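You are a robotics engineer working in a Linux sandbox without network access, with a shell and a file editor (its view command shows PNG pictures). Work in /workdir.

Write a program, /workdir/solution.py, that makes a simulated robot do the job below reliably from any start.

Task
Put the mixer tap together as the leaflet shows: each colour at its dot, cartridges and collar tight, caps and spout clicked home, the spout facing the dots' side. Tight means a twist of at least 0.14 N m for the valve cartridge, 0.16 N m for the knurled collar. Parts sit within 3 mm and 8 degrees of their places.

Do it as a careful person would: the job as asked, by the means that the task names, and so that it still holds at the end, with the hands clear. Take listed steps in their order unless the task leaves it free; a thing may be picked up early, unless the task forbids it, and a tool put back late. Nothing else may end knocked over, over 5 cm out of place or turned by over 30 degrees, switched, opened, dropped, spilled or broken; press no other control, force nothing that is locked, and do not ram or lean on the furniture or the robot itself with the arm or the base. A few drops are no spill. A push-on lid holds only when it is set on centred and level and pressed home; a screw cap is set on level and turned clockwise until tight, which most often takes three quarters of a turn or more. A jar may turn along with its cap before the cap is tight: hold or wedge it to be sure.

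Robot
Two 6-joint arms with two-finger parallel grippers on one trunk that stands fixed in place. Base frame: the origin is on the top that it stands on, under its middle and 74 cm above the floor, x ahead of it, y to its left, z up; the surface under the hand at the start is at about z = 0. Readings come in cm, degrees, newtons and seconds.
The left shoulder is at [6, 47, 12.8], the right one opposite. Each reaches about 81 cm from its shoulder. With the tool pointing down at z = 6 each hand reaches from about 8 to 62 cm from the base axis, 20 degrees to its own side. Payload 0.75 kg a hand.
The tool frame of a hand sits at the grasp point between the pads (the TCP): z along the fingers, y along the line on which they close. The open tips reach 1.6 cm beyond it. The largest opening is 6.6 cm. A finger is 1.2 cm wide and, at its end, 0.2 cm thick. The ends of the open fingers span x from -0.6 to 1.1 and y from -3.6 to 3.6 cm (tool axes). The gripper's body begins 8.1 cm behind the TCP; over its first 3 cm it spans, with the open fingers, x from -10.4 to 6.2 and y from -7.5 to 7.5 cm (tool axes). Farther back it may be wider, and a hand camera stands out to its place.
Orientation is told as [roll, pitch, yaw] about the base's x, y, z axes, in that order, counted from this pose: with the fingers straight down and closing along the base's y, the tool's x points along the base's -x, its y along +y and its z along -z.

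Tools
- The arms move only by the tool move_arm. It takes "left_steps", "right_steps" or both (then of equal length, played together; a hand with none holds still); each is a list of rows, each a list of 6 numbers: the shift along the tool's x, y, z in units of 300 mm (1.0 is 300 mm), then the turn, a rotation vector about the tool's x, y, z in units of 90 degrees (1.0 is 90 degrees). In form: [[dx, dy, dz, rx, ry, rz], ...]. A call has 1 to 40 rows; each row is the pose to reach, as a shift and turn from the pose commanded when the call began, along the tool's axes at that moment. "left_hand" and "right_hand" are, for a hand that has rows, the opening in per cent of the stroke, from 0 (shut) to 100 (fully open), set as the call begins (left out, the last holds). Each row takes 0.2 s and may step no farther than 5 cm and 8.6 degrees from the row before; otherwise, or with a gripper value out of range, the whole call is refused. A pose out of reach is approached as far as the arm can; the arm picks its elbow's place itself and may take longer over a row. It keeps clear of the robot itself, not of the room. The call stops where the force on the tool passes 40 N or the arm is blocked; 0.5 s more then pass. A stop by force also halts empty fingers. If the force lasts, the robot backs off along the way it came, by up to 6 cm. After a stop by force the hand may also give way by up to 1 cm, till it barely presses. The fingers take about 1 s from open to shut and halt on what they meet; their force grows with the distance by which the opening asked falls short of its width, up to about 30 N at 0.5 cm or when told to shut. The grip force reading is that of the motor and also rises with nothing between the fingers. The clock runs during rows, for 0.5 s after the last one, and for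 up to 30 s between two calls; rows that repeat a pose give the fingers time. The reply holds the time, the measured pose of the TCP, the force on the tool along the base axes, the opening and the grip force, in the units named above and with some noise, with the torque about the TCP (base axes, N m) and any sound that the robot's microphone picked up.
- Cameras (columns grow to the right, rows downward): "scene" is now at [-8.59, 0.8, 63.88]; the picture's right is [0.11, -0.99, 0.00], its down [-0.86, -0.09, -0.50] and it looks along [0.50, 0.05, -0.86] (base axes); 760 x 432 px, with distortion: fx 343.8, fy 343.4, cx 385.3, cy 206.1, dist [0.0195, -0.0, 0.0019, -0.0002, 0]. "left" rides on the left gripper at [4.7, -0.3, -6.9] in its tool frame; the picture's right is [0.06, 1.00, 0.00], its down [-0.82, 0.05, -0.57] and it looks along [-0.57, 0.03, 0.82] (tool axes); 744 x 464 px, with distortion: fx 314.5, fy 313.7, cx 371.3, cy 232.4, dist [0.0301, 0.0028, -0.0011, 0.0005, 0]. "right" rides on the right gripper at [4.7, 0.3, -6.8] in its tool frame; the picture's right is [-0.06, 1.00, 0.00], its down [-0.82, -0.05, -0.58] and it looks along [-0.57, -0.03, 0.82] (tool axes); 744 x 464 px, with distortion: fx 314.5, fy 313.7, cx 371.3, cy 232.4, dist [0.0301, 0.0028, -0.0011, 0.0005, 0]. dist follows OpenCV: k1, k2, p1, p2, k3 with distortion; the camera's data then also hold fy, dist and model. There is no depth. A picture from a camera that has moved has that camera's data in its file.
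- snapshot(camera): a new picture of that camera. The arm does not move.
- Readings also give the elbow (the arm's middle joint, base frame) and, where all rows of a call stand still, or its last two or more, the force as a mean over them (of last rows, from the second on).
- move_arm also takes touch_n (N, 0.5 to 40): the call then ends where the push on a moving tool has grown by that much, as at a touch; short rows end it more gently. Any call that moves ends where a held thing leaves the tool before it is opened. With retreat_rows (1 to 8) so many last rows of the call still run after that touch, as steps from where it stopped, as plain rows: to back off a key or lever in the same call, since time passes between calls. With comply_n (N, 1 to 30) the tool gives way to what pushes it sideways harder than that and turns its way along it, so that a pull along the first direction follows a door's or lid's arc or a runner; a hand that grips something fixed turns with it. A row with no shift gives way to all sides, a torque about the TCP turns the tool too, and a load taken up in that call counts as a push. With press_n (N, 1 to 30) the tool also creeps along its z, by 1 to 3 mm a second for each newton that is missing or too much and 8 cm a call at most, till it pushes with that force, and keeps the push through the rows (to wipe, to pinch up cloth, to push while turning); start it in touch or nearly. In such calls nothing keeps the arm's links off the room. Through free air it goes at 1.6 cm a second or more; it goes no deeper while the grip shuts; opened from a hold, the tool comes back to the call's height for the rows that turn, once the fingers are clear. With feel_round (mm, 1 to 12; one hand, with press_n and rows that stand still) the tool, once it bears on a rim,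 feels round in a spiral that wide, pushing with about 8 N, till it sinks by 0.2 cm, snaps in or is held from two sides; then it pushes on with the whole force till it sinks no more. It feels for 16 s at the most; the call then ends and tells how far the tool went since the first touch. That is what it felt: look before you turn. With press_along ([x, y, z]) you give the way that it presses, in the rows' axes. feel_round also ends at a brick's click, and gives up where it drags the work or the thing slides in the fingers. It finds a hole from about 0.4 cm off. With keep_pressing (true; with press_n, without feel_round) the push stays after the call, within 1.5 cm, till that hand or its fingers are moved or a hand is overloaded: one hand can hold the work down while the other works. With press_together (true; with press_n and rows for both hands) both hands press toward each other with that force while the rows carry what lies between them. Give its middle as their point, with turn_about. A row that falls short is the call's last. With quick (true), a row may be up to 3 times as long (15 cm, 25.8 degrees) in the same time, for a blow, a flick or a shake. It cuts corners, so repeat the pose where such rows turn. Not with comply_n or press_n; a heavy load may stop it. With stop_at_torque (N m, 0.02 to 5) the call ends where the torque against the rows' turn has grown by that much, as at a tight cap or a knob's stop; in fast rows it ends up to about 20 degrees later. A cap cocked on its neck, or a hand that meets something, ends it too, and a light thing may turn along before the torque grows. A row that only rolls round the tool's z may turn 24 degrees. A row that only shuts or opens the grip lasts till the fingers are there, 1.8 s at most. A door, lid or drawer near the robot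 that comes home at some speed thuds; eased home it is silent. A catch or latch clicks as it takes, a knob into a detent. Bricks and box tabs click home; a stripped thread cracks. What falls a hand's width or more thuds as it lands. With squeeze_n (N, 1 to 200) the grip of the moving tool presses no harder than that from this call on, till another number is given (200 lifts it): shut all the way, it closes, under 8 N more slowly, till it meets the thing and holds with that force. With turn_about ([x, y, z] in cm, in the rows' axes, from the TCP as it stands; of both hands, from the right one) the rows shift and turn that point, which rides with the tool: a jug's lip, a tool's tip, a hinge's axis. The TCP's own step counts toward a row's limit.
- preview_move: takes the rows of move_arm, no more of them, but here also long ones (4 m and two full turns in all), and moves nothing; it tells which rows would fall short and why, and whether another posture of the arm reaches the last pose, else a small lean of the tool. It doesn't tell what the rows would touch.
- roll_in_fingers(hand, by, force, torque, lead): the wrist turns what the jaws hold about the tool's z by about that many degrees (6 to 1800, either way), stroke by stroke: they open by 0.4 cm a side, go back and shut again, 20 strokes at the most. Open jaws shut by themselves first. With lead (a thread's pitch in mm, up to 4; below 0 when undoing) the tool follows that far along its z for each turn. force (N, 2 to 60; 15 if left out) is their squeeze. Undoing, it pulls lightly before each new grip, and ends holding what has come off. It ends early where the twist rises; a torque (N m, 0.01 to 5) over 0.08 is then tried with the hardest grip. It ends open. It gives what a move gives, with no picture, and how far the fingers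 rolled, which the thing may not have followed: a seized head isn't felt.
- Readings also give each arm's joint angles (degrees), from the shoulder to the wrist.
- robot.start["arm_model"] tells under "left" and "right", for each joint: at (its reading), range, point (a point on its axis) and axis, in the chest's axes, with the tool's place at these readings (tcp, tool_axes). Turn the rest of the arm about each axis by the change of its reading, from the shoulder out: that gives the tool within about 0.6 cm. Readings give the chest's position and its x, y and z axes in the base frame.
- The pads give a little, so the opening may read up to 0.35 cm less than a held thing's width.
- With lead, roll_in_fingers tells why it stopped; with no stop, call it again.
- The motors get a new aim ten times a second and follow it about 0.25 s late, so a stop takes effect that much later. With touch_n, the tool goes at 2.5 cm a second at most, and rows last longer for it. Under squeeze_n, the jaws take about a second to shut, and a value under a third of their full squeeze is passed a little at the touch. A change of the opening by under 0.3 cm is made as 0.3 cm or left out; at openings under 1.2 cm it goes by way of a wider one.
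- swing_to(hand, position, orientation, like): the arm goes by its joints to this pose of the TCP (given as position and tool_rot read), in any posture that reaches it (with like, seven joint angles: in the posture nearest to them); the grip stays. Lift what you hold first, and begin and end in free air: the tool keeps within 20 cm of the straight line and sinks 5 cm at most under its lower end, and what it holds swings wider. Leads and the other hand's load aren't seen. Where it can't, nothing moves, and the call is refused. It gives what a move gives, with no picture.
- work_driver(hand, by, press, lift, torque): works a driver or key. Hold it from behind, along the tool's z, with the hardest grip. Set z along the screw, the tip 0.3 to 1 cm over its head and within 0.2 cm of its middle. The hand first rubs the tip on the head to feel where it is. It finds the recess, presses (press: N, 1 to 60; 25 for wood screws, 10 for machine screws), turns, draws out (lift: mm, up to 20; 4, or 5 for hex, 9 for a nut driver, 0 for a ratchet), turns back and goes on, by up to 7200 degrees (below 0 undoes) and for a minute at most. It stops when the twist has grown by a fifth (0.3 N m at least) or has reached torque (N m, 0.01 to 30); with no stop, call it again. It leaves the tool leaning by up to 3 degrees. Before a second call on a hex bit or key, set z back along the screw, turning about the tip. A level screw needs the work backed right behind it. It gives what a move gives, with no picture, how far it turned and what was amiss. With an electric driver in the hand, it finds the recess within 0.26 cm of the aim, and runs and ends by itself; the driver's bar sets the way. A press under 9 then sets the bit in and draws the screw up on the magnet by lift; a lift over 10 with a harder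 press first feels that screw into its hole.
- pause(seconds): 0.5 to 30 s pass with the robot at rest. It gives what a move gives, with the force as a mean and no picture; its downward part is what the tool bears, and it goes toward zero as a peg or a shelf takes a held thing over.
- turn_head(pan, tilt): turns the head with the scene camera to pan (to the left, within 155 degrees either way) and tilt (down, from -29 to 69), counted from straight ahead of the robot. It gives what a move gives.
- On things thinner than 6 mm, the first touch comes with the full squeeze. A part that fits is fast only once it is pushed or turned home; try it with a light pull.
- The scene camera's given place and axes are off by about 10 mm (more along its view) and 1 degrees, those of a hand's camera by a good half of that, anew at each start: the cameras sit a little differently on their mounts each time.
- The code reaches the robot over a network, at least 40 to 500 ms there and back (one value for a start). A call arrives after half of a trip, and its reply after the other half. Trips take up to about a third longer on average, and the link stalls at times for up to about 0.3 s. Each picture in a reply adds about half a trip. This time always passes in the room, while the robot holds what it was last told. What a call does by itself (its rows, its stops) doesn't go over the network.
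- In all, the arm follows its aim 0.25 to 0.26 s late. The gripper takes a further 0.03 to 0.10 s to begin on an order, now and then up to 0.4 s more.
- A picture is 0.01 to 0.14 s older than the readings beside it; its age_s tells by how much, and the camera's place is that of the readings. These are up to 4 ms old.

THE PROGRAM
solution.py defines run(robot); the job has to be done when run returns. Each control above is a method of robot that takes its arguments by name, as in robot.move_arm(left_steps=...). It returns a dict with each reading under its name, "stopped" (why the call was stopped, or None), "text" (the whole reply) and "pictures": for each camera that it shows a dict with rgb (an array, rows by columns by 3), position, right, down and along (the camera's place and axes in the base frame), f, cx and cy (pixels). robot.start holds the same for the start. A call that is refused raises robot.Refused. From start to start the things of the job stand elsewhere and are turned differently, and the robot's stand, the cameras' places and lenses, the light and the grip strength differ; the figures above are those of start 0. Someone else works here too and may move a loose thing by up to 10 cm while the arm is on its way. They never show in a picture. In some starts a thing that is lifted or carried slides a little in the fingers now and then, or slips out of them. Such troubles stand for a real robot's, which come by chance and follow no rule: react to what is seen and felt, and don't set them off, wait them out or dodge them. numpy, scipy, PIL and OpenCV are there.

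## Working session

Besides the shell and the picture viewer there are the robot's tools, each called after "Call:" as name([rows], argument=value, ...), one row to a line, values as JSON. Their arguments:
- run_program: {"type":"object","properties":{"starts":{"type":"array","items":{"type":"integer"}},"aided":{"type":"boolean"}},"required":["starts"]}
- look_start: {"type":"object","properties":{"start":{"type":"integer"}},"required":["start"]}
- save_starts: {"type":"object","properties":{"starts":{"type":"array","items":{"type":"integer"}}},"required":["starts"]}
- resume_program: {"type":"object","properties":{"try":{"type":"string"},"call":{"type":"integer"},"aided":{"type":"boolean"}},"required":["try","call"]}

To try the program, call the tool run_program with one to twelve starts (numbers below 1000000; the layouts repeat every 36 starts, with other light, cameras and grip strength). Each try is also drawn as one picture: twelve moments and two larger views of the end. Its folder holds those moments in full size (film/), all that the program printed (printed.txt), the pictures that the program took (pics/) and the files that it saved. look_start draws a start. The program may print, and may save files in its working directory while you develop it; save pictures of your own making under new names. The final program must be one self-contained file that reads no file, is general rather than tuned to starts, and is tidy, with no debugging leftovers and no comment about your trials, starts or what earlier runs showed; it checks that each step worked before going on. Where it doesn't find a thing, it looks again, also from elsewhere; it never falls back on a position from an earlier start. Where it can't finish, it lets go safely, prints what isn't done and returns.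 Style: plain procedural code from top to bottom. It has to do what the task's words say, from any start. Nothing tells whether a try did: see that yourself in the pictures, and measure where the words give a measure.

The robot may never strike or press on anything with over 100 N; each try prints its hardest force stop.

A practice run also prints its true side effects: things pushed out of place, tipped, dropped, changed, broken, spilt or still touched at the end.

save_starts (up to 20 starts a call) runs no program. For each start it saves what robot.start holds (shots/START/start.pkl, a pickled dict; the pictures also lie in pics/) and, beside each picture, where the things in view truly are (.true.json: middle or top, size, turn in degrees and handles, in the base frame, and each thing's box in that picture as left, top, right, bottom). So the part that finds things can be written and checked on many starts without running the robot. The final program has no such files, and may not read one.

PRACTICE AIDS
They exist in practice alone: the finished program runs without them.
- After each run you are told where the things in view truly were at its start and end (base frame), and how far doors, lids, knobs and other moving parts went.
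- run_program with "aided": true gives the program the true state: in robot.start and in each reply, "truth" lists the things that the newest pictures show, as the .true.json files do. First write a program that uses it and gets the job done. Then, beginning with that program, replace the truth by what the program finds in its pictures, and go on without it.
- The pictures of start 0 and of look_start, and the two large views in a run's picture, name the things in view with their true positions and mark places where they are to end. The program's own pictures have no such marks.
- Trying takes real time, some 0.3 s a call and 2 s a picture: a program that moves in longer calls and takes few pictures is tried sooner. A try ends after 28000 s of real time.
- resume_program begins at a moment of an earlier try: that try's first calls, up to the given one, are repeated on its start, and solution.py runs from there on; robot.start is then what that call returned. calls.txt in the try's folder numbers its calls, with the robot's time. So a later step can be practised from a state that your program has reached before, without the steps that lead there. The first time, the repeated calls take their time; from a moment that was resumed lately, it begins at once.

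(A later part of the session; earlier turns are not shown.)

```bash
cd /workdir && ls && wc -l src/*.py exp/dbg.py && cat build.sh && cat src/f_job.py
```

```text
__pycache__
an.py
ba.py
build.sh
dev.py
exp
fing.py
fing2.py
fr.py
geo.py
kin.py
lg.py
lm.py
meas.py
mkcal.py
pics
plot.py
runs
shots
show_ba.py
showlog.py
solution.py
src
start0
t1.py
t10.py
t11.py
t12.py
t13.py
t14.py
t15.py
t16.py
t17.py
t18.py
t2.py
t3.py
t4.py
t5.py
t6.py
t7.py
t8.py
t9.py
tmp
tools_mont.py
  118 src/a_base.py
  182 src/b_calib.py
  182 src/c_shapes.py
  204 src/d_find.py
  132 src/e_move.py
  255 src/e_plan.py
  417 src/f_job.py
   46 exp/dbg.py
 1536 total
cd /workdir; cat src/[a-y]_*.py exp/dbg.py $1 > solution.py; python3 -m py_compile solution.py


# ---------------------------------------------------------------- the job

PARKED = (24, 8, 22, 0, 0)
LOOKOUTS = [PARKED, (33, 20, 20, -30, 15), (44, 15, 23, 0, -5), (42, 40, 22, 10, -10), (44, 60, 21, -10, 0),
            (38, 68, 20, -40, -10), (38, 55, 20, -100, -10), (32, 30, 20, -120, 0), (30, 45, 21, -50, 25),
            (28, 40, 20, 50, -25), (36, 64, 20, 65, 10), (27, 62, 20, 150, 0), (36, 10, 20, 150, -10)]
WAYPOINTS = [(40, 55, 17, 0, 0), (36, 25, 19, 0, 0)]
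WORKING_HEADING, HOVER, LIFT, ENTRY, RELAY_COST = 45, 5.0, 3.0, 1.4, 4.0

# For each part: the fingertips' height over its foot, its width there and the squeeze; then the heights of its foot
# as it passes each rim of what it goes onto, as it is let go, and at home.
PARTS = {name: dict(zip(('tip', 'width', 'squeeze', 'rims', 'release', 'home'), values)) for name, values in {
    'seat seal': (0.42, 1.8, 5, [6.4], 6.15, 4.4),
    'red cartridge': (1.35, 2.7, 20, [6.4], 5.75, 5.7), 'blue cartridge': (1.35, 2.7, 20, [6.4], 5.75, 5.7),
    'base ring': (0.27, 4.6, 10, [11.0, 7.6, 6.4], 4.6, 4.4), 'shroud': (2.0, 4.0, 12, [11.0, 8.0, 6.4], 5.4, 5.2),
    'handle': (0.9, 2.2, 15, [11.0], 8.75, 8.6),
    'red cap': (0.3, 1.8, 25, [11.0], 10.45, 10.4), 'blue cap': (0.3, 1.8, 25, [11.0], 10.45, 10.4),
    'strainer': (0.42, 2.5, 8, [7.4], 7.15, 4.4), 'bush': (0.9, 2.5, 8, [7.4], 6.65, 5.2),
    'spout seal': (0.32, 2.5, 2.5, [7.4], 7.4, 6.6), 'collar': (0.6, 4.4, 15, [7.4], 6.75, 6.7),
    'spout': (None, 1.8, 30, [7.8], 5.6, 5.4)}.items()}
DROOP = frame(p=2.6 * UP) @ frame(turn(1, 5)) @ frame(p=-2.6 * UP)  # how the loose spout leans in the collar
SLIPS = np.stack(np.meshgrid(np.arange(-10, 11), [0], np.arange(-10, 11), indexing='ij'), -1)[:, 0] / 10
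PECKS = np.concatenate([radius * turn(2, np.arange(count) * 360 / count)[..., 0] for radius, count in ((0, 1), (0.16, 6), (0.32, 9))])
LEAFLET = [('seat seal', 'red'), ('seat seal', 'blue'), ('red cartridge', 'red'), ('blue cartridge', 'blue'),
           ('base ring', 'red'), ('base ring', 'blue'), ('shroud', 'red'), ('shroud', 'blue'),
           ('handle', 'red'), ('handle', 'blue'), ('red cap', 'red'), ('blue cap', 'blue'),
           ('strainer', 'middle'), ('bush', 'middle'), ('spout seal', 'middle'), ('collar', 'middle'), ('spout', 'middle')]


def begin(robot):
    for hand in SIDE:
        mount = np.linalg.inv(read_tool(hand, robot.start)) @ stated_pose(robot.start['pictures'][hand])
        ARM[hand] = {'base': np.eye(4), 'offset': np.zeros(6), 'tips': frame(p=[0.38, 0, 1.6]), 'heard': '',
                     'stated mount': mount, 'mount': mount, 'load': None}
        take_readings(hand, robot.start)
        anchor(robot, hand)
        follow(robot, hand, sweep(ARM[hand]['q'], aloft(hand, *PARKED)))


def survey(robot):
    """Pictures of the whole table by both hands, from above everything that stands on it."""
    views = []
    for hand in SIDE:
        for lookout in LOOKOUTS:
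            follow(robot, hand, sweep(ARM[hand]['q'], aloft(hand, *lookout)))
            views.append(look(robot, hand))
        follow(robot, hand, sweep(ARM[hand]['q'], aloft(hand, *PARKED)))
    return views


def travel(robot, hand, goal):
    """Go through free air to the joint angles, with the other arm parked."""
    for other in SIDE:
        if other != hand and np.abs(ARM[other]['q'] - aloft(other, *PARKED)).max() > 3:
            go(robot, other, aloft(other, *PARKED))
    return go(robot, hand, goal, 1.3)


def go(robot, hand, goal, tightest=np.inf):
    arm, load = ARM[hand], ARM[hand]['load']
    if arm['adrift']:
        anchor(robot, hand)
    points = carry(load['held'], skin(SHAPES[load['name']], 0.8)) if load else np.zeros((0, 3))
    corners, tightness = route(hand, goal, arm['width'], obstacles(load), points)
    note('  route', hand, len(corners), '%.1f' % tightness, np.array([tips(hand, q)[2, 3] for q in corners]))  # DEBUG
    if tightness > tightest:
        return False
    for corner in corners:
        if np.abs(corner - arm['q']).max() > 0.8 and not follow(robot, hand, sweep(arm['q'], corner)):
            return False
    return True


def measure_seats(robot):
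    """Where each arm finds each boss that it can work on, seen from close by and turned as it will work there."""
    WORLD['seats'] = {}
    for hand in SIDE:
        for boss, y in sorted(WORLD['bosses'].items(), key=lambda item: SIDE[hand] * item[1]):
            seat, heading = WORLD['tap'] @ frame(p=[0, y, 0]), heading_of(WORLD['tap']) + SIDE[hand] * WORKING_HEADING
            frames = tip_frame(seat[:3, 3] + [[0, 0, 11.5], [0, 0, 9]], heading) @ frame(p=[[0, 0, 0], [0, 0, 0]])
            frames[0] = frames[0] @ frame(p=[0, 3.5 * SIDE[hand], 0])
            if np.isfinite(strain(hand, np.r_[frames, shifted(frames[1:], 2.5 * UP)]).max()):
                views = []
                for T in frames:
                    travel(robot, hand, joints_for(hand, T))
                    views.append(look(robot, hand))
                    log('seat', views[-1], boss=boss)  # DEBUG
                pose, score = fit(SHAPES[boss + ' boss'], seat, views, sliding(0.9) + [[0, 0, 0.5, 0, 0, 0]], 0.12, rounds=4)
                note('seat', hand, boss, (pose - seat)[:3, 3], '%.2f' % score)  # DEBUG
                if score > 0.15:
                    WORLD['seats'][hand, boss] = pose


def locate(thing, view, reach):
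    """Measure a thing on the table from close by. Returns whether it is still there."""
    name, upright = thing['name'], thing['pose'][2, 2] > 0.7
    shape = SHAPES[name]
    turns = 8 * reach * (name in ('handle', 'spout') or not upright)
    spans = np.array(sliding(reach, turns), float)
    if name == 'spout':
        spans[:2, :3] = thing['pose'][:3, :2].T * [[0.3 * reach], [reach]] * [1, 1, 0]
    pose, score = fit(shape, thing['pose'], [view], spans, 0.12, rounds=3)
    note('  locate', (pose - thing['pose'])[:3, 3], '%.2f' % score)  # DEBUG
    log('locate', view, name=name, pose=pose)  # DEBUG
    thing['lost'] = score < (0.3 if thing.get('sought') else 0.5) * TYPICAL_LIKENESS[name]
    if not thing['lost']:
        thing['pose'] = pose
    return not thing['lost']


def likeness_in_hand(robot, hand):
    """How well a new picture shows the load at each shift along the pads."""
    load, view = ARM[hand]['load'], look(robot, hand)
    scores = likeness(SHAPES[load['name']], tips(hand) @ shifted(load['gripped'], SLIPS.reshape(-1, 3)), [view], (), 0.15)
    log('held', view, name=load['name'], pose=tips(hand) @ load['gripped'])  # DEBUG
    return np.maximum(scores / max(scores.max(), 0.25) - 0.3, 0).reshape(SLIPS.shape[:2])


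def check_load(robot, hand):
    """Measure how far the load has slid in the fingers, by how it looks now and how it looked when it was gripped."""
    load = ARM[hand]['load']
    match = cv2.filter2D(likeness_in_hand(robot, hand), -1, load['first look'], borderType=cv2.BORDER_CONSTANT)
    slip = SLIPS.reshape(-1, 3)[((match + 0.3) * np.exp(-np.abs(SLIPS) @ [0.3, 0, 0.1])).argmax()]
    note('  in hand', slip, '%.2f' % (match.max() / (1e-9 + (load['first look'] ** 2).sum())), 'w', ARM[hand]['width'])  # DEBUG
    load['held'] = shifted(load['gripped'], slip)


def sight_spigot(robot, hand, seat):
    """Measure with the other hand's camera how the held spout's spigot hangs over the collar. Returns whether both are seen."""
    load, watcher, views = ARM[hand]['load'], next(other for other in SIDE if other != hand), []
    resting, collar = load['pose'], shifted(seat, (PARTS['collar']['home'] - 0.5) * UP)
    load['pose'] = tips(hand) @ load['held']
    jaws(robot, watcher, FULL_OPENING)
    for q in viewpoints(watcher, seat[:3, 3] + 8.6 * UP):
        if go(robot, watcher, q, 1.3):
            views.append(look(robot, watcher))
    pose, load['pose'] = load['pose'], resting
    if not views:
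        return False
    hanging = moved(SHAPES['spigot'], frame(p=-arch(75)))
    top = fit(hanging, pose @ frame(p=arch(75)), views, np.diag([0, 0, 1.6, 10, 10, 0])[2:5], 0.2, rounds=1)[0]
    spigot, score = fit(SHAPES['spigot'], top @ frame(p=-arch(75)), views, np.diag([0.3, 0.3, 0.3, 2.4, 2.4, 0])[:5], 0.15, rounds=4)
    seen, also = fit(SHAPES['collar'], collar, views, sliding(0.8) + [[0, 0, 0.4, 0, 0, 0]], 0.12, moved(SHAPES['spigot'], spigot), 4)
    note('  spigot', (spigot - pose)[:3, 3], 'tilt', np.degrees(spigot[:2, 2]), '%.2f' % score, 'collar', (seen - collar)[:3, 3], '%.2f' % also, 'w', ARM[hand]['width'])  # DEBUG
    for view in views:  # DEBUG
        log('watch', view, name='spigot', pose=spigot)  # DEBUG
        log('watch', view, name='collar', pose=seen)  # DEBUG
    load['held'] = np.linalg.inv(tips(hand)) @ shifted(spigot, (collar - seen)[:3, 3])
    return min(score, also) > 0.12


def grasp(robot, thing, move):
    """Go to the thing and close the fingers on it. Returns whether they hold it."""
    hand, grip, squeeze = move['hand'], move['grip'], PARTS[thing['name']]['squeeze']
    thing['pose'] = thing['pose'] @ move['turn']
    jaws(robot, hand, grip['opening'])
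    if not travel(robot, hand, joints_for(hand, backed(thing['pose'] @ grip['T'], HOVER))):
        return False
    for reach, back in ((1.5, 2.2), (0.4, 0.7)):
        if not locate(thing, look(robot, hand), reach):
            return False
        if not settle(robot, hand, backed(thing['pose'] @ grip['T'], back), 0.1 * back + 0.03):
            return False
    if not lower(robot, hand, thing['pose'] @ grip['T']):
        return False
    note('  at', (np.linalg.inv(thing['pose'] @ grip['T']) @ tips(hand))[:3, 3])  # DEBUG
    jaws(robot, hand, 0, squeeze)
    note('  shut', ARM[hand]['width'])  # DEBUG
    if not -0.5 - 0.9 * (thing['name'] == 'spout seal') < ARM[hand]['width'] - grip['width'] < 0.3:
        return False
    held = np.linalg.inv(tips(hand)) @ thing['pose']
    held[1, 3] -= (held @ grip['T'])[1, 3]
    thing.update(held=held, gripped=held, width=ARM[hand]['width'], failed=[], sought=False)
    ARM[hand]['load'] = thing
    thing['first look'] = likeness_in_hand(robot, hand)
    return True


def let_go(robot, hand, back):
    """Open the fingers a little and draw back along them."""
    load, ARM[hand]['load'] = ARM[hand]['load'], None
    relax(robot, hand)
    jaws(robot, hand, max(ARM[hand]['width'], PARTS[load['name']]['width'] if load else 0) + 0.9)
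    slide(robot, hand, backed(tips(hand), back))


def set_down(robot, hand, place):
    load = ARM[hand]['load']
    if travel(robot, hand, joints_for(hand, shifted(place, LIFT * UP) @ np.linalg.inv(load['held']))):
        check_load(robot, hand)
        if settle(robot, hand, shifted(place, (0.7 + 2.3 * (load['name'] == 'spout')) * UP) @ np.linalg.inv(load['held']), 0.12):
            lower(robot, hand, place @ np.linalg.inv(load['held']))
    if ARM[hand]['load']:
        load['pose'] = place
    let_go(robot, hand, HOVER)


def press_home(robot, hand):
    """Push straight down, step by step, till it clicks."""
    arm, start, drift = ARM[hand], tips(hand), np.zeros(3)
    arm['heard'] = ''
    for depth in np.arange(0.5, 4.2, 0.4):
        q = joints_for(hand, shifted(start, -depth * UP - drift))
        drive(robot, hand, [q + leads(hand, q)[0]] * 2)
        drift += (tips(hand) - start)[:3, 3] * [0.7, 0.7, 0]
        note('  press', '%.1f' % depth, (tips(hand) - start)[:3, 3], arm['force'], arm['torque'], arm['heard'])  # DEBUG
        if 'snap' in arm['heard'] or arm['force'][2] > 30:
            break
    relax(robot, hand)
    return 'snap' in arm['heard']


def insert(robot, hand, boss, angle):
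    """Bring the thing in the hand down onto its boss, feeling for the way past each rim, and let it go there."""
    load = ARM[hand]['load']
    part, seat = PARTS[load['name']], WORLD['seats'].get((hand, boss), WORLD['tap']) @ yawed(angle)

    def at(height, offset=0):
        return shifted(seat, height * UP + offset) @ np.linalg.inv(load['held'])
    if not travel(robot, hand, joints_for(hand, at(part['rims'][0] + ENTRY))):
        return False
    spy(robot, hand, 'over')  # DEBUG
    if load['name'] != 'spout':
        check_load(robot, hand)
    for rim in part['rims']:
        depth = max(rim - 0.55, part['release'])
        for offset in PECKS:
            if load['name'] == 'spout' and not (slide(robot, hand, at(rim + 1)) and sight_spigot(robot, hand, seat)):
                return False
            if not settle(robot, hand, at(rim + 0.35, offset), 0.05):
                return False
            above = (tips(hand) - at(rim + 0.35, offset))[:3, 3]  # DEBUG
            spy(robot, hand, 'above')  # DEBUG
            passed = lower(robot, hand, at(depth, offset))
            note('  down %.2f' % depth, offset[:2], above, (tips(hand) - at(depth, offset))[:3, 3], ARM[hand]['force'])  # DEBUG
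            if passed:
                break
        else:
            return False
        seat = shifted(seat, (tips(hand) - at(depth))[:3, 3] * [1, 1, 0])
    if depth > part['release']:
        lower(robot, hand, at(part['release']))
        note('  down', (tips(hand) - at(part['release']))[:3, 3], ARM[hand]['force'])  # DEBUG
    if not ARM[hand]['load']:
        return False
    let_go(robot, hand, max(part['rims'][0] + ENTRY - part['release'], 3))
    load['pose'] = shifted(seat, part['home'] * UP)
    log('placed', look(robot, hand), name=load['name'], pose=load['pose'], boss=boss)  # DEBUG
    note('  placed', truth_of(robot, hand, load, False))  # DEBUG
    return True


def click_cap(robot, hand, cap):
    """Press a cap home with the tips of the shut fingers."""
    top = frame(tips(hand)[:3, :3], cap['pose'][:3, 3] + 1.2 * UP)
    top = tip_frame(top[:3, 3], heading_of(top) + 180)
    jaws(robot, hand, 0, 10)
    clicked = settle(robot, hand, backed(top, 0.5), 0.08) and slide(robot, hand, top, 0.3) and press_home(robot, hand)
    slide(robot, hand, backed(top, 2.5))
    log('pressed', look(robot, hand), name=cap['name'], pose=cap['pose'])  # DEBUG
    note('  placed', truth_of(robot, hand, cap, False))  # DEBUG
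    return clicked or 'snap' in ARM[hand]['heard']


def tighten(robot, hand, thing, boss):
    """Screw a thing down by quarter turns of the wrist, till the twist shows in two grips running that it is tight."""
    arm, seat, part = ARM[hand], WORLD['seats'][hand, boss], PARTS[thing['name']]
    heading = heading_of(seat) + SIDE[hand] * 90 + 45
    hold = tip_frame(seat[:3, 3] + 6.9 * UP, heading) @ frame(p=arm['tips'][:3, 3] * [1, 1, 0])
    roll, turned, tight = np.eye(6)[5] * SIDE[hand], 0, 0
    jaws(robot, hand, part['width'] + 0.9)
    travel(robot, hand, joints_for(hand, backed(hold, 3.5)))
    settle(robot, hand, backed(hold, 2), 0.1)
    twists = []  # DEBUG
    while turned < 1800 and tight < 2:
        settle(robot, hand, hold, 0.15)
        jaws(robot, hand, 0, 19 if thing['name'] == 'collar' else 25)
        twists.append('w%.2f z%.2f' % (arm['width'], tips(hand)[2, 3] - hold[2, 3]))  # DEBUG
        start, step = arm['command'], 90 if turned < 900 else 15 if tight else 30
        for angle in range(step, 91, step):
            drive(robot, hand, [start + angle * roll] * 2)
            turned, twist = turned + step, arm['torque'][2]
            twists.append('%.2f' % twist)  # DEBUG
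            if twist >= 0.25:
                break
        tight = (tight + 1) * (twist >= 0.25)
        drive(robot, hand, [arm['command'] - 15 * max(twist - 0.05, 0) * roll])
        jaws(robot, hand, part['width'] + 0.8)
        drive(robot, hand, [start])
    slide(robot, hand, backed(tips(hand), 4.5))
    thing['pose'] = shifted(thing['pose'], -0.5 * UP)
    note('  screwed', turned, ' '.join(twists))  # DEBUG
    log('screwed', look(robot, hand), name=thing['name'], pose=thing['pose'], boss=boss)  # DEBUG
    note('  placed', truth_of(robot, hand, thing, False))  # DEBUG
    return tight == 2


def finish_spout(robot, spout):
    """Turn the spout toward the dots, in as many grips as that takes, and then click it home."""
    def askew():
        return wrap(heading_of(WORLD['tap']) + 180 - heading_of(spout['pose']))
    spout['pose'] = spout['pose'] @ DROOP
    for _ in range(8):
        move = plan_swivel(spout, askew())
        if move is None:
            break
        hand, last, clicked = move['hand'], move['angle'] == askew(), False
        note('swivel', hand, '%.0f of %.0f' % (move['angle'], askew()), 'cost %.1f' % move['cost'], describe(spout['pose'] @ move['grip']['T']))  # DEBUG
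        if grasp(robot, spout, move):
            ARM[hand]['load'], angle = None, askew() if last else move['angle']
            axis = WORLD['seats'].get((hand, 'middle'), WORLD['tap'])
            turns = axis @ yawed(np.linspace(0, angle, int(abs(angle) / 2.5) + 2)) @ np.linalg.inv(axis)
            start = tips(hand)  # DEBUG
            follow(robot, hand, joints_for(hand, turns @ tips(hand)))
            note('  turned %.1f' % angle, (tips(hand) - turns[-1] @ start)[:3, 3], ARM[hand]['force'])  # DEBUG
            spout['pose'] = turns[-1] @ spout['pose']
            if last and abs(angle) < 5:
                settle(robot, hand, spout['pose'] @ np.linalg.inv(DROOP) @ np.linalg.inv(spout['pose']) @ tips(hand), 0.1)
                spy(robot, hand, 'straight', spout)  # DEBUG
                clicked = press_home(robot, hand)
                spout['pose'] = spout['pose'] @ np.linalg.inv(DROOP) if clicked else spout['pose']
        elif spout['lost']:
            break
        let_go(robot, hand, HOVER)
        found = locate(spout, look(robot, hand), 0.8)
        spy(robot, hand, 'released', spout)  # DEBUG
        note('  placed', truth_of(robot, hand, spout, False), 'askew %.1f' % askew())  # DEBUG
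        if clicked:
            return found and abs(askew()) < 7
    return False


def search(robot, thing):
    """Look for a thing that is no longer where it was, first round that place, then everywhere."""
    others = [other for other in WORLD['things'] if other is not thing]
    spot, views = thing['pose'][:3, 3] * [1, 1, 0], []

    def off_sight(choice):
        camera = flange(choice[0], choice[1]) @ ARM[choice[0]]['mount']
        sight = spot - camera[:3, 3]
        return length(sight) * (3 - 2 * sight @ camera[:3, 2] / length(sight))
    choices = sorted([(hand, aloft(hand, *lookout)) for hand in SIDE for lookout in LOOKOUTS], key=off_sight)
    for group, radius in ((choices[:5], 14), (choices[5:], 200)):
        for hand, q in sorted(group, key=lambda choice: (choice[0], choice[1][5])):
            travel(robot, hand, q)
            views.append(look(robot, hand))
            log('search', views[-1], name=thing['name'], pose=thing['pose'])  # DEBUG
        found = find_things(views, [thing['name']], others, length(TABLE - spot) < radius)
        if found:
            note('  found again', (found[0]['pose'] - thing['pose'])[:3, 3])  # DEBUG
            thing.update(pose=found[0]['pose'], lost=False, sought=True)
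            return True
    return False


def install(robot, name, boss):
    """Fetch a part, by way of other places on the table if need be, and fit it. Returns whether that worked."""
    loose = [thing for thing in WORLD['things'] if thing['name'] == name and not thing.get('fitted')]
    if not loose:
        return False
    thing = max(loose, key=lambda thing: (np.linalg.inv(WORLD['tap']) @ thing['pose'])[1, 3] * WORLD['bosses'][boss])
    for _ in range(8):
        if thing.get('lost') and not search(robot, thing):
            return False
        move = plan(thing, boss)
        if move is None:
            return False
        hand = move['hand']
        note(name, boss, hand, thing['pose'][:2, 3], 'cost %.1f' % move['cost'], describe(thing['pose'] @ move['turn'] @ move['grip']['T']), '' if move['place'] is None else ('relay', move['place'][:3, 3]))  # DEBUG
        if not grasp(robot, thing, move):
            note('  FAILED', tips(hand)[:3, 3], truth_of(robot, hand, thing))  # DEBUG
            if not thing.get('lost'):
                thing['failed'] = thing.get('failed', []) + [(hand, thing['pose'] @ move['grip']['T'])]
                let_go(robot, hand, 3)
            continue
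        spy(robot, hand, 'gripped')  # DEBUG
        if name == 'spout':  # it is heavy: till it has been measured, reckon that it hangs lower
            thing['held'] = thing['held'] @ frame(p=-UP)
        lifted = slide(robot, hand, shifted(tips(hand), (LIFT + 1.7 * (name == 'spout')) * UP))
        spy(robot, hand, 'lifted')  # DEBUG
        if lifted and move['place'] is None and insert(robot, hand, boss, move['angle']):
            thing['fitted'] = True
            if name == 'spout':
                return finish_spout(robot, thing)
            if 'cap' in name:
                return click_cap(robot, hand, thing)
            return tighten(robot, hand, thing, boss) if 'cartridge' in name or name == 'collar' else True
        if ARM[hand]['load']:
            set_down(robot, hand, thing['pose'] if move['place'] is None else move['place'])
    return False


def run(robot):
    begin(robot)
    views = survey(robot)
    calibrate(views)
    find_tap(views)
    find_rack(views)
    WORLD['things'] = find_things(views, [name for name, _ in LEAFLET])
    del views
    furnish()
    measure_seats(robot)
    checkpoint(robot, 0)  # DEBUG
    work(robot, 0)  # DEBUG


def work(robot, first):
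    for step, (name, boss) in list(enumerate(LEAFLET))[first:]:
        if not install(robot, name, boss):
            print('Not done, from this step on:', name, 'at the', boss, 'boss')
            checkpoint(robot, 99)  # DEBUG
            break
        checkpoint(robot, step + 1)  # DEBUG
    for hand in SIDE:
        go(robot, hand, aloft(hand, *PARKED))
```

```bash
cd /workdir && cat src/e_move.py src/e_plan.py
```

```text
# ---------------------------------------------------------------- moving

def read_tool(hand, reply):
    R = Rotation.from_euler('xyz', reply[hand + '_tool_rot'], degrees=True).as_matrix() @ DOWN
    return frame(R, reply[hand + '_position'])


def take_readings(hand, reply):
    arm = ARM[hand]
    arm['q'] = inverse(hand, read_tool(hand, reply))
    arm['width'] = reply[hand + '_gripper_width']
    arm['force'], arm['torque'] = np.array(reply[hand + '_ft_force']), np.array(reply[hand + '_wrist_torque'])
    arm['heard'] += ''.join(line for line in reply['text'].splitlines() if line.startswith('heard'))


def send(robot, hand, steps, **options):
    """One call of move_arm. Returns whether it ran to its end."""
    reply = robot.move_arm(**{hand + '_steps': steps}, **options)
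    take_readings(hand, reply)
    load = ARM[hand]['load']
    if load and ('left the tool' in reply['text'] or ARM[hand]['width'] < 0.3 * load['width']):
        note('  DROPPED', load['name'], (tips(hand) @ load['held'])[:3, 3], ARM[hand]['width'], DEBUG['calls'])  # DEBUG
        load['pose'] = shifted(load['pose'], (tips(hand) @ load['held'] - load['pose'])[:3, 3] * [1, 1, 0])
        load['lost'], ARM[hand]['load'] = True, None
    if reply['stopped'] or 'out of reach' in reply['text']:
        note('STOP', hand, [l for l in reply['text'].splitlines() if not l.startswith(('left_', 'right_', 'time', 'chest', 'head'))])  # DEBUG
        ARM[hand].update(command=ARM[hand]['q'].copy(), adrift=True)
        return False
    return ARM[hand]['load'] is load


def drive(robot, hand, aims):
    """Send the motors through these joint angles, in rows of a size that the robot takes."""
    commands = [ARM[hand]['command']]
    for aim in aims:
        old, new = forward(hand, np.array([commands[-1], aim]))[0]
        rows = int(max(length(new[:3, 3] - old[:3, 3]) / 4.2, length(rotvec(new @ np.linalg.inv(old))) / 7.6)) + 1
        commands += list(np.linspace(commands[-1], aim, rows + 1)[1:])
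    poses = forward(hand, np.array(commands))[0]
    for first in range(0, len(poses) - 1, 40):
        steps = np.linalg.inv(poses[first]) @ poses[first + 1:first + 41]
        if not send(robot, hand, np.c_[steps[:, :3, 3] / 30, rotvec(steps) / 90].tolist()):
            return False
    ARM[hand]['command'] = commands[-1]
    return True


def leads(hand, q):
    """How far each motor's aim has to lead its joint: by the sag under the weight, and either way by the friction."""
    upper, fore, roll, wrist = np.sin(np.radians([q[1] + ELBOW_BEND, q[1] + q[2], q[3], q[4]]))
    weight = 1.27 if ARM[hand]['load'] and ARM[hand]['load']['name'] == 'spout' else 1
    return (weight * np.array([0, -0.82 * upper - 0.62 * fore, -0.5 * fore, 0.5 * fore * roll * wrist, 0, 0]),
            np.array([0.18, 0.42 + 0.68 * abs(upper), 0.43, 0.12, 0.19, 0.16]))


def follow(robot, hand, path):
    """Bring the joints through these angles, and leave them at ease, so that they don't creep on."""
    at, way, aims = ARM[hand]['q'].copy(), np.zeros(6), []
    for q in path:
        moves = np.abs(q - at) > 0.09
        way, at = np.where(moves, np.sign(q - at), way), np.where(moves, q, at)
        sag, friction = leads(hand, at)
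        aims.append(at + sag + way * friction)
    q0 = ARM[hand]['q']  # DEBUG
    done = drive(robot, hand, aims + [aims[-1]] * 2 + [at + sag])
    DEBUG.setdefault('moves', []).append((hand, q0, at, way, ARM[hand]['q'], len(path), ARM[hand]['load'] and ARM[hand]['load']['name'], DEBUG['calls']))  # DEBUG
    return done


def anchor(robot, hand):
    """Rows count from the commanded pose, which can't be read; a swing to where the hand is makes it known."""
    arm = ARM[hand]
    arm['command'], arm['adrift'] = arm['q'] + leads(hand, arm['q'])[0], False
    T = forward(hand, arm['command'])[0]
    orientation = Rotation.from_matrix(T[:3, :3] @ DOWN).as_euler('xyz', degrees=True)
    take_readings(hand, robot.swing_to(hand=hand, position=T[:3, 3].tolist(), orientation=orientation.tolist(),
                                       like=np.insert(arm['command'], 2, 0).tolist()))


def straight(hand, start, goal, step):
    """Joint angles along the straight way between two fingertip frames."""
    move = np.r_[goal[:3, 3] - start[:3, 3], rotvec(goal @ np.linalg.inv(start))]
    share = np.linspace(0, 1, int(max(length(move[:3]) / step, length(move[3:]) / 6)) + 2)[1:, None]
    R = Rotation.from_rotvec(share * move[3:], degrees=True).as_matrix() @ start[:3, :3]
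    return joints_for(hand, frame(R, start[:3, 3] + share * move[:3]))


def sweep(start, goal, step=6.0):
    return np.linspace(start, goal, int(np.abs(goal - start).max() / step) + 2)[1:]


def slide(robot, hand, goal, step=0.6):
    """Move straight. The elbow and the wrist are finer than the shoulder, so they take over its smallest moves."""
    path = straight(hand, tips(hand), goal, step)
    ways = tips(hand, path[-1] + 0.01 * np.eye(6))[:, :3, 3] - tips(hand, path[-1])[:3, 3]
    for joint in (0, 1):
        spared = path[:, joint] - ARM[hand]['q'][joint]
        if np.abs(spared).max() < 0.27:
            path[:, joint] -= spared
            path[:, 2:5] += np.outer(spared, np.linalg.lstsq(ways[2:5].T, ways[joint], rcond=0.1)[0])
    return follow(robot, hand, path)


def settle(robot, hand, goal, within):
    """Move straight, and again if need be, till the fingertips are that close to the goal as seen from above."""
    for _ in range(5):
        if not slide(robot, hand, goal, 0.5):
            return False
        if length((tips(hand) - goal)[:2, 3]) < within:
            break
    return True


def lower(robot, hand, goal):
    """Move down gently. Returns whether nothing held the hand up."""
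    return slide(robot, hand, goal, 0.3) and (tips(hand) - goal)[2, 3] < 0.28


def relax(robot, hand):
    drive(robot, hand, [ARM[hand]['q'] + leads(hand, ARM[hand]['q'])[0]])


def jaws(robot, hand, width, squeeze=200):
    return send(robot, hand, [[0] * 6], squeeze_n=squeeze, **{hand + '_hand': 100 * min(width / FULL_OPENING, 1)})


def aloft(hand, reach, bearing, height, heading, pitch):
    """Joint angles for a pose that is told from the shoulder, alike for both arms."""
    place = shoulder(hand) * [1, 1, 0] + reach * turn(2, SIDE[hand] * bearing)[:, 0] + height * UP
    return joints_for(hand, tip_frame(place, SIDE[hand] * (bearing + heading), pitch))


# ---------------------------------------------------------------- keeping clear of things

def block(low, high, spacing):
    """Points over the faces of a box."""
    axes = [np.linspace(a, b, int((b - a) / spacing) + 2) for a, b in zip(low, high)]
    points = np.stack(np.meshgrid(*axes), -1).reshape(-1, 3)
    return points[((points == low) | (points == high)).any(1)]


def skin(shape, spacing):
    """Points over the sides and ends of a shape's solids."""
    points = []
    for s in shape:
        radius = s['radii'][0]
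        box = block((-radius, -radius, 0), (radius, radius, s['height']), spacing)
        box[:, :2] *= (np.abs(box[:, :2]).max(1) / np.maximum(length(box[:, :2]), 1e-6))[:, None]
        points.append(carry(s['T'], box))
    return np.concatenate(points)


def furnish():
    """Note what stands still, and the bounds beyond which walls may begin."""
    leaflet, tap = WORLD['leaflet'], WORLD['tap']
    robot_body = [solid(0, 1, 5.5), solid(1, 60, 6.2)]
    for hand in SIDE:
        base = [solid(0, 1.5, 11), solid(1.5, 13, 9.8), solid(13, 20, 6.5)]
        robot_body += moved(base, frame(p=shoulder(hand) * [1, 1, 0]))
    stands = [carry(thing['pose'], block((-2.7, -2.7, 0), (2.7, 2.7, 2.6), 0.5))
              for thing in WORLD['things'] if thing['name'] == 'spout']
    WORLD['fixtures'] = np.concatenate(stands + [
        carry(tap, block(*BOARD, 0.5)), carry(tap, block((-2.9, -10.6, 2.4), (2.9, 10.6, 4.4), 0.5)),
        carry(tap, block((-1.5, -14.2, 0), (1.5, 14.2, 0.7), 0.5)), carry(tap, skin(SHAPES['bosses'], 0.4)),
        carry(WORLD['rack'], block(*RACK, 0.5)), carry(leaflet, block((-SHEET[0] - 0.3, 0, -0.6), SHEET + [0.3, 1, 0], 0.6)),
        skin(robot_body, 1.2)])
    places = np.array([thing['pose'][:3, 3] for thing in WORLD['things']])
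    WORLD['bounds'] = [max(places[:, 0].max() + 6, leaflet[0, 3] + 18), max(places[:, 1].max() + 9, 57),
                       max(9 - places[:, 1].min(), 62)]


def obstacles(without=None):
    """Points on everything but the given thing: the fixtures, the parts, and a hand that holds one of them."""
    parts = [carry(thing['pose'], skin(SHAPES[thing['name']], 0.4)) for thing in WORLD['things'] if thing is not without]
    hands = [carry(tips(hand), HAND_BODY) for hand in SIDE if ARM[hand]['load'] and ARM[hand]['load'] is not without]
    return cKDTree(np.concatenate([WORLD['fixtures']] + parts + hands))


def finger_points(opening):
    """Points on both fingers in the fingertips' frame, each with the distance that counts as a touch."""
    return np.array([[x, side * (opening / 2 + y), -d, 0.15 + 0.08 * d] for d in np.r_[0:3:0.5, 3:9:1.0]
                     for x in np.linspace(-0.5 - 0.37 * d, 0.5 + 0.2 * d, 3) for y in (0, 0.2 + 0.45 * d) for side in (-1, 1)])


HAND_BODY = np.concatenate([block(low, high, 1.8) for low, high in [
    ((-2.9, -7.7, -12.1), (2.1, 7.7, -8.9)), ((3.8, -2.2, -11.1), (5.8, 2.2, -8.9)),
    ((-11.4, -2.5, -16.1), (-3, 2.5, -11.1)), ((-4.2, -3.8, -21), (3.4, 3.8, -13.5))]])


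def distance_to_room(points, room, most):
    ahead, left, right = WORLD['bounds']
    return np.min([room.query(points, distance_upper_bound=most)[0], ahead - points[..., 0],
                   left - points[..., 1], right + points[..., 1]], 0)


def gaps(hand, q, opening, room, load=np.zeros((0, 3))):
    """The room that is left round the arm, the hand and the points of its load, for each set of joint angles."""
    T, fingers = tips(hand, q), finger_points(opening)
    body, elbow = carry(T, HAND_BODY), forward(hand, q)[1]
    forearm = np.linspace(elbow, T[..., :3, 3] - 21.6 * T[..., :3, 2], 5, axis=-2)
    return np.concatenate([distance_to_room(carry(T, fingers[:, :3]), room, 3) - fingers[:, 3],
                           np.minimum(distance_to_room(body, room, 3.5), body[..., 2] + 0.2) - 0.8,
                           distance_to_room(carry(T, load), room, 2.5) - 0.2,
                           distance_to_room(forearm, room, 7) - 4.5], -1).min(-1).clip(None, 2)


def strain(hand, frames):
    """How awkward it is for an arm to bring its fingertips to these frames; infinite where it can't."""
    q, lean = joints_for(hand, frames), np.degrees(np.arccos(np.clip(-frames[..., 2, 2], -1, 1)))
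    spare = np.minimum(q - JOINT_LOW, JOINT_HIGH - q) / [6, 10, 15, 30, 15, 40]
    cost = (np.maximum(1 - spare, 0) ** 2).sum(-1) + (lean / 45) ** 2 + (q[..., 3] / 120) ** 2 + (q[..., 5] / 200) ** 2
    return np.where(in_range(q) & (lean < 57) & (np.abs(frames[..., 2, 1]) < 0.18), cost, np.inf)


def backed(T, cm):
    return T @ frame(p=[0, 0, -cm])


def visit_cost(hand, frames, opening, room, extra=0.0, most=24, limit=np.inf):
    """The cost of coming to each frame, along the tool's axis or from above. Only the cheapest few are checked and count."""
    stages = np.array([frames, backed(frames, 2), backed(frames, HOVER), shifted(frames, LIFT * UP)])
    rough, cost = strain(hand, stages).max(0) + extra, np.full(len(frames), np.inf)
    best = [k for k in np.argsort(rough)[:most] if rough[k] < limit]
    if best:
        gap = gaps(hand, joints_for(hand, stages[:, best]), opening, room).min(0)
        cost[best] = rough[best] + np.where(gap > 0.1, 5 * np.maximum(1 - gap / 1.3, 0) ** 2, np.inf)
    return cost


def raised(hand, q, height):
    """The joint angles with the fingertips at least that high, and drawn in as far as that needs."""
    T = tips(hand, q)
    inward = (shoulder(hand) - T[:3, 3]) * [1, 1, 0]
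    shifts = max(height - T[2, 3], 0) * UP + np.arange(0, 20, 2)[:, None] * inward / length(inward)
    choices = joints_for(hand, shifted(T, shifts))
    return choices[in_range(choices, 0.5).argmax()] if in_range(choices, 0.5).any() and T[2, 3] < height else q


def route(hand, goal, opening, room, load):
    """The lowest way to the joint angles that keeps well clear of everything: its corners, and how tight it is."""
    start, routes = ARM[hand]['q'], []
    vias = [[raised(hand, start, height), raised(hand, goal, height)] for height in (0, 6, 9, 12, 15, 19, 23)]
    vias += [[via[0], aloft(hand, *middle), via[1]] for via in vias[2::2] for middle in WAYPOINTS]
    for via in vias:
        corners = [start] + via + [goal]
        q = np.concatenate([sweep(a, b, 1.5) for a, b in zip(corners, corners[1:])])
        T, gap = tips(hand, q), gaps(hand, q, opening, room, load)
        gap = np.minimum(gap, carry(T, np.r_[load, [[0, 0, 0]]])[..., 2].min(-1))
        ends = np.minimum(length(T[:, :3, 3] - T[0, :3, 3]) / 5 + gap[0], length(T[:, :3, 3] - T[-1, :3, 3]) / 5 + gap[-1])
        routes.append((np.max(np.minimum(ends - 0.3, 1.9) - gap), corners[1:]))
        if routes[-1][0] <= 0:
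            break
    return min(routes, key=lambda r: r[0])[::-1]


# ---------------------------------------------------------------- choosing grips and ways

def grips(name):
    """The ways to hold a thing, each with the fingertips' frame in the thing's and a rank: 0 if it can be fitted from
    that grip, 1 if it can only be put elsewhere, 2 if that is a makeshift for tight places."""
    part, found = PARTS[name], []

    def add(rank, point, heading, pitch, width, cost, room=1.4, bite=0.3, roll=0):
        found.append({'T': backed(tip_frame(point, heading, pitch) @ frame(turn(0, roll)), -bite), 'heading': heading,
                      'width': width, 'opening': min(width + room, FULL_OPENING), 'rank': rank, 'cost': cost})
    if name == 'spout':
        for heading in (0, 180):
            for pitch in range(-55, 46, 5):
                add(0, arch(75), heading, pitch, part['width'], 0, bite=1.0)
        return found
    for pitch in range(-140, 141, 5) if 'cartridge' in name else range(-55, 46, 5):
        rise = (0.3 + 0.3 * abs(np.sin(np.radians(pitch)))) * UP
        point, heading = part['tip'] * UP + rise, 45 * (name == 'handle')
        if name == 'handle' and abs(pitch) > 15:
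            add(1, 0.6 * UP + rise, 0, pitch, 5.5, 1)
        elif pitch % 10 == 0 or abs(pitch) > 30:
            add(int(abs(pitch) > 10), point, heading, pitch, part['width'], abs(pitch) / 40 * (abs(pitch) <= 10))
            add(2, point, heading, pitch, part['width'], 1, room=0.7)
            for roll in (-9, 9) if part['width'] < 4.5 and 'cartridge' not in name and name != 'handle' else ():
                add(2, point, heading, pitch, part['width'], 3, room=0.7, roll=roll)
        for heading in [*range(-30, 31, 15), *range(150, 211, 15)] if name == 'handle' and pitch % 10 == 5 else ():
            add(2, [2.4, 0, 0.45] + rise, heading, pitch, 1.1, 2, room=1.0)
        for heading in (90, -90) if name == 'base ring' and pitch % 10 == 5 else ():
            add(2, point + [1.95, 0, 0], heading, pitch, 0.7, 2, room=1.0)
    return found


def symmetries(name):
    return yawed({'handle': range(0, 360, 90), 'spout': [0]}.get(name, range(0, 360, 15)))


def fitting(hand, boss, name, grip, room):
    """The cost of fitting a thing from this grip, and the thing's turn about its boss as it goes on."""
    part = PARTS[name]
    if name == 'spout':
        turns = np.arange(0, 360, 10)
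        frames = shifted(WORLD['tap'] @ yawed(turns), (part['release'] + 1.6) * UP) @ grip['T']
        cost = visit_cost(hand, frames, grip['opening'], room, np.abs(turns - 180) / 180)
        return cost.min(), turns[cost.argmin()]
    if (hand, boss) not in WORLD['seats']:
        return np.inf, 0
    angle = SIDE[hand] * WORKING_HEADING - grip['heading']
    heights = np.outer([part['release'], part['rims'][0] + ENTRY], UP)
    return strain(hand, shifted(WORLD['seats'][hand, boss] @ yawed(angle), heights) @ grip['T']).max(), angle


def resting_places(name, boss, room):
    """Free places on the table, each with the cost of getting the thing on from there to its boss: first upright ones;
    then, for a cartridge that can't be stood up from where it lies, ones from which it can."""
    spots = TABLE[::8, ::8][open_table()[::8, ::8]]
    free = room.query(spots + UP)[0] - max(length(skin(SHAPES[name], 1)[:, :2]))
    keep = (free > 1.8) & (spots[:, 0] > 8) & (spots[:, 0] < 50) & (np.abs(spots[:, 1]) < 42)
    spots, crowding = spots[keep], 3 * np.maximum(1 - free[keep] / 5, 0) ** 2
    onward = np.full(len(spots), np.inf)
    for hand in [hand for hand in SIDE if (hand, boss) in WORLD['seats']]:
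        frames = tip_frame(spots + (PARTS[name]['tip'] + HOVER) * UP, SIDE[hand] * WORKING_HEADING)
        onward = np.minimum(onward, np.maximum(strain(hand, frames), strain(hand, shifted(frames, -HOVER * UP))) * 2)
    ready, turns = np.isfinite(onward), symmetries(name)
    onward[~ready] = 8 + 0.2 * cKDTree(spots[ready]).query(spots[~ready])[0]
    yield (frame(p=spots)[:, None] @ turns).reshape(-1, 4, 4), np.repeat(onward + crowding, len(turns))
    if 'cartridge' in name:
        lying = (frame(p=spots[crowding < 0.5])[:, None] @ resting_poses(name)[:-1:2]).reshape(-1, 4, 4)
        righting = np.min([visit_cost(hand, lying @ tip_frame(1.7 * UP, 180, 40), 4.5, room, most=200) for hand in SIDE], 0)
        yield (lying[:, None] @ yawed([0, 180])).reshape(-1, 4, 4), np.repeat(righting + 8, 2)


def plan(thing, boss):
    """The best next move for a thing: a hand, a grip, the turn of the thing within its symmetry, and either nothing more,
    to fit it at once, or a place on the table from where it can be taken better."""
    name, room, picks = thing['name'], obstacles(thing), []
    turns, best = symmetries(name), {'cost': np.inf}
    for rank, good_enough in enumerate([RELAY_COST, 3 * RELAY_COST, np.inf]):
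        for hand in SIDE:
            for grip in [grip for grip in grips(name) if grip['rank'] == rank]:
                frames = thing['pose'] @ turns @ grip['T']
                cost = visit_cost(hand, frames, grip['opening'], room, grip['cost'] + setbacks(thing, hand, frames), limit=best['cost'])
                if cost.min() < best['cost']:
                    picks.append({'cost': cost.min(), 'hand': hand, 'grip': grip, 'turn': turns[cost.argmin()], 'place': None})
                    onward, angle = fitting(hand, boss, name, grip, room) if rank == 0 else (np.inf, 0)
                    best = min(best, dict(picks[-1], cost=cost.min() + onward, angle=angle), key=lambda move: move['cost'])
        for places, onward in resting_places(name, boss, room) if rank and name != 'spout' else ():
            for move in sorted(picks, key=lambda move: move['cost']):
                allowed = best['cost'] - RELAY_COST - move['cost']
                worth, grip = onward < allowed, move['grip']
                if worth.any():
                    cost = visit_cost(move['hand'], places[worth] @ grip['T'], grip['opening'], room, onward[worth], 60, allowed)
                    if cost.min() < allowed:
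                        best = dict(move, cost=RELAY_COST + move['cost'] + cost.min(), place=places[worth][cost.argmin()])
            if 'hand' in best:
                break
        if best['cost'] < good_enough:
            return best
    return None


def plan_swivel(spout, angle):
    """The hand and the grip that can turn the fitted spout farthest toward that angle, and by how much."""
    room, angles, choices = obstacles(spout), np.linspace(0, angle, int(abs(angle) / 10) + 2), []
    for hand in SIDE:
        for grip in grips('spout'):
            cost = np.maximum.accumulate(visit_cost(hand, spout['pose'] @ yawed(angles) @ grip['T'], grip['opening'], room))
            cost += np.abs(angle - angles) / 10 + 3 * (angles != angle) + setbacks(spout, hand, spout['pose'] @ grip['T'][None])
            choices.append({'cost': cost.min(), 'hand': hand, 'grip': grip, 'turn': np.eye(4), 'angle': angles[cost.argmin()]})
    return min([move for move in choices if np.isfinite(move['cost'])], key=lambda move: move['cost'], default=None)


def viewpoints(hand, point):
    """Two postures in which a hand's camera looks down aslant at a point, from different sides."""
    headings, pitches, away = [values.ravel() for values in np.meshgrid(np.arange(0, 360, 10), [-40, -48, -56], [15, 17.5, 20, 23])]
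    eyes = point - away[:, None] * turn(2, headings)[..., 0] + 8.5 * UP
    frames = tip_frame(eyes, headings, pitches) @ frame(p=ARM[hand]['tips'][:3, 3] - ARM[hand]['mount'][:3, 3])
    cost = strain(hand, frames) + away / 4
    gap = gaps(hand, joints_for(hand, frames[np.isfinite(cost)]), FULL_OPENING, obstacles())
    cost[np.isfinite(cost)] += np.where(gap > 0.7, 2 * (2 - gap), np.inf)
    pairs = cost[:, None] + cost + 12 * np.cos(np.radians(headings[:, None] - headings)) ** 2
    best = sorted(np.unravel_index(pairs.argmin(), pairs.shape), key=lambda k: -cost[k])
    return list(joints_for(hand, frames[best])) if np.isfinite(pairs.min()) else []


def setbacks(thing, hand, frames):
    """An extra cost for grips like those that failed on this thing where it lies."""
    cost = np.zeros(len(frames))
    for other, T in thing.get('failed', []):
        cost += 6 * (other == hand) * np.exp(-(length(rotvec(frames @ np.linalg.inv(T))) / 20) ** 2)
    return cost
```

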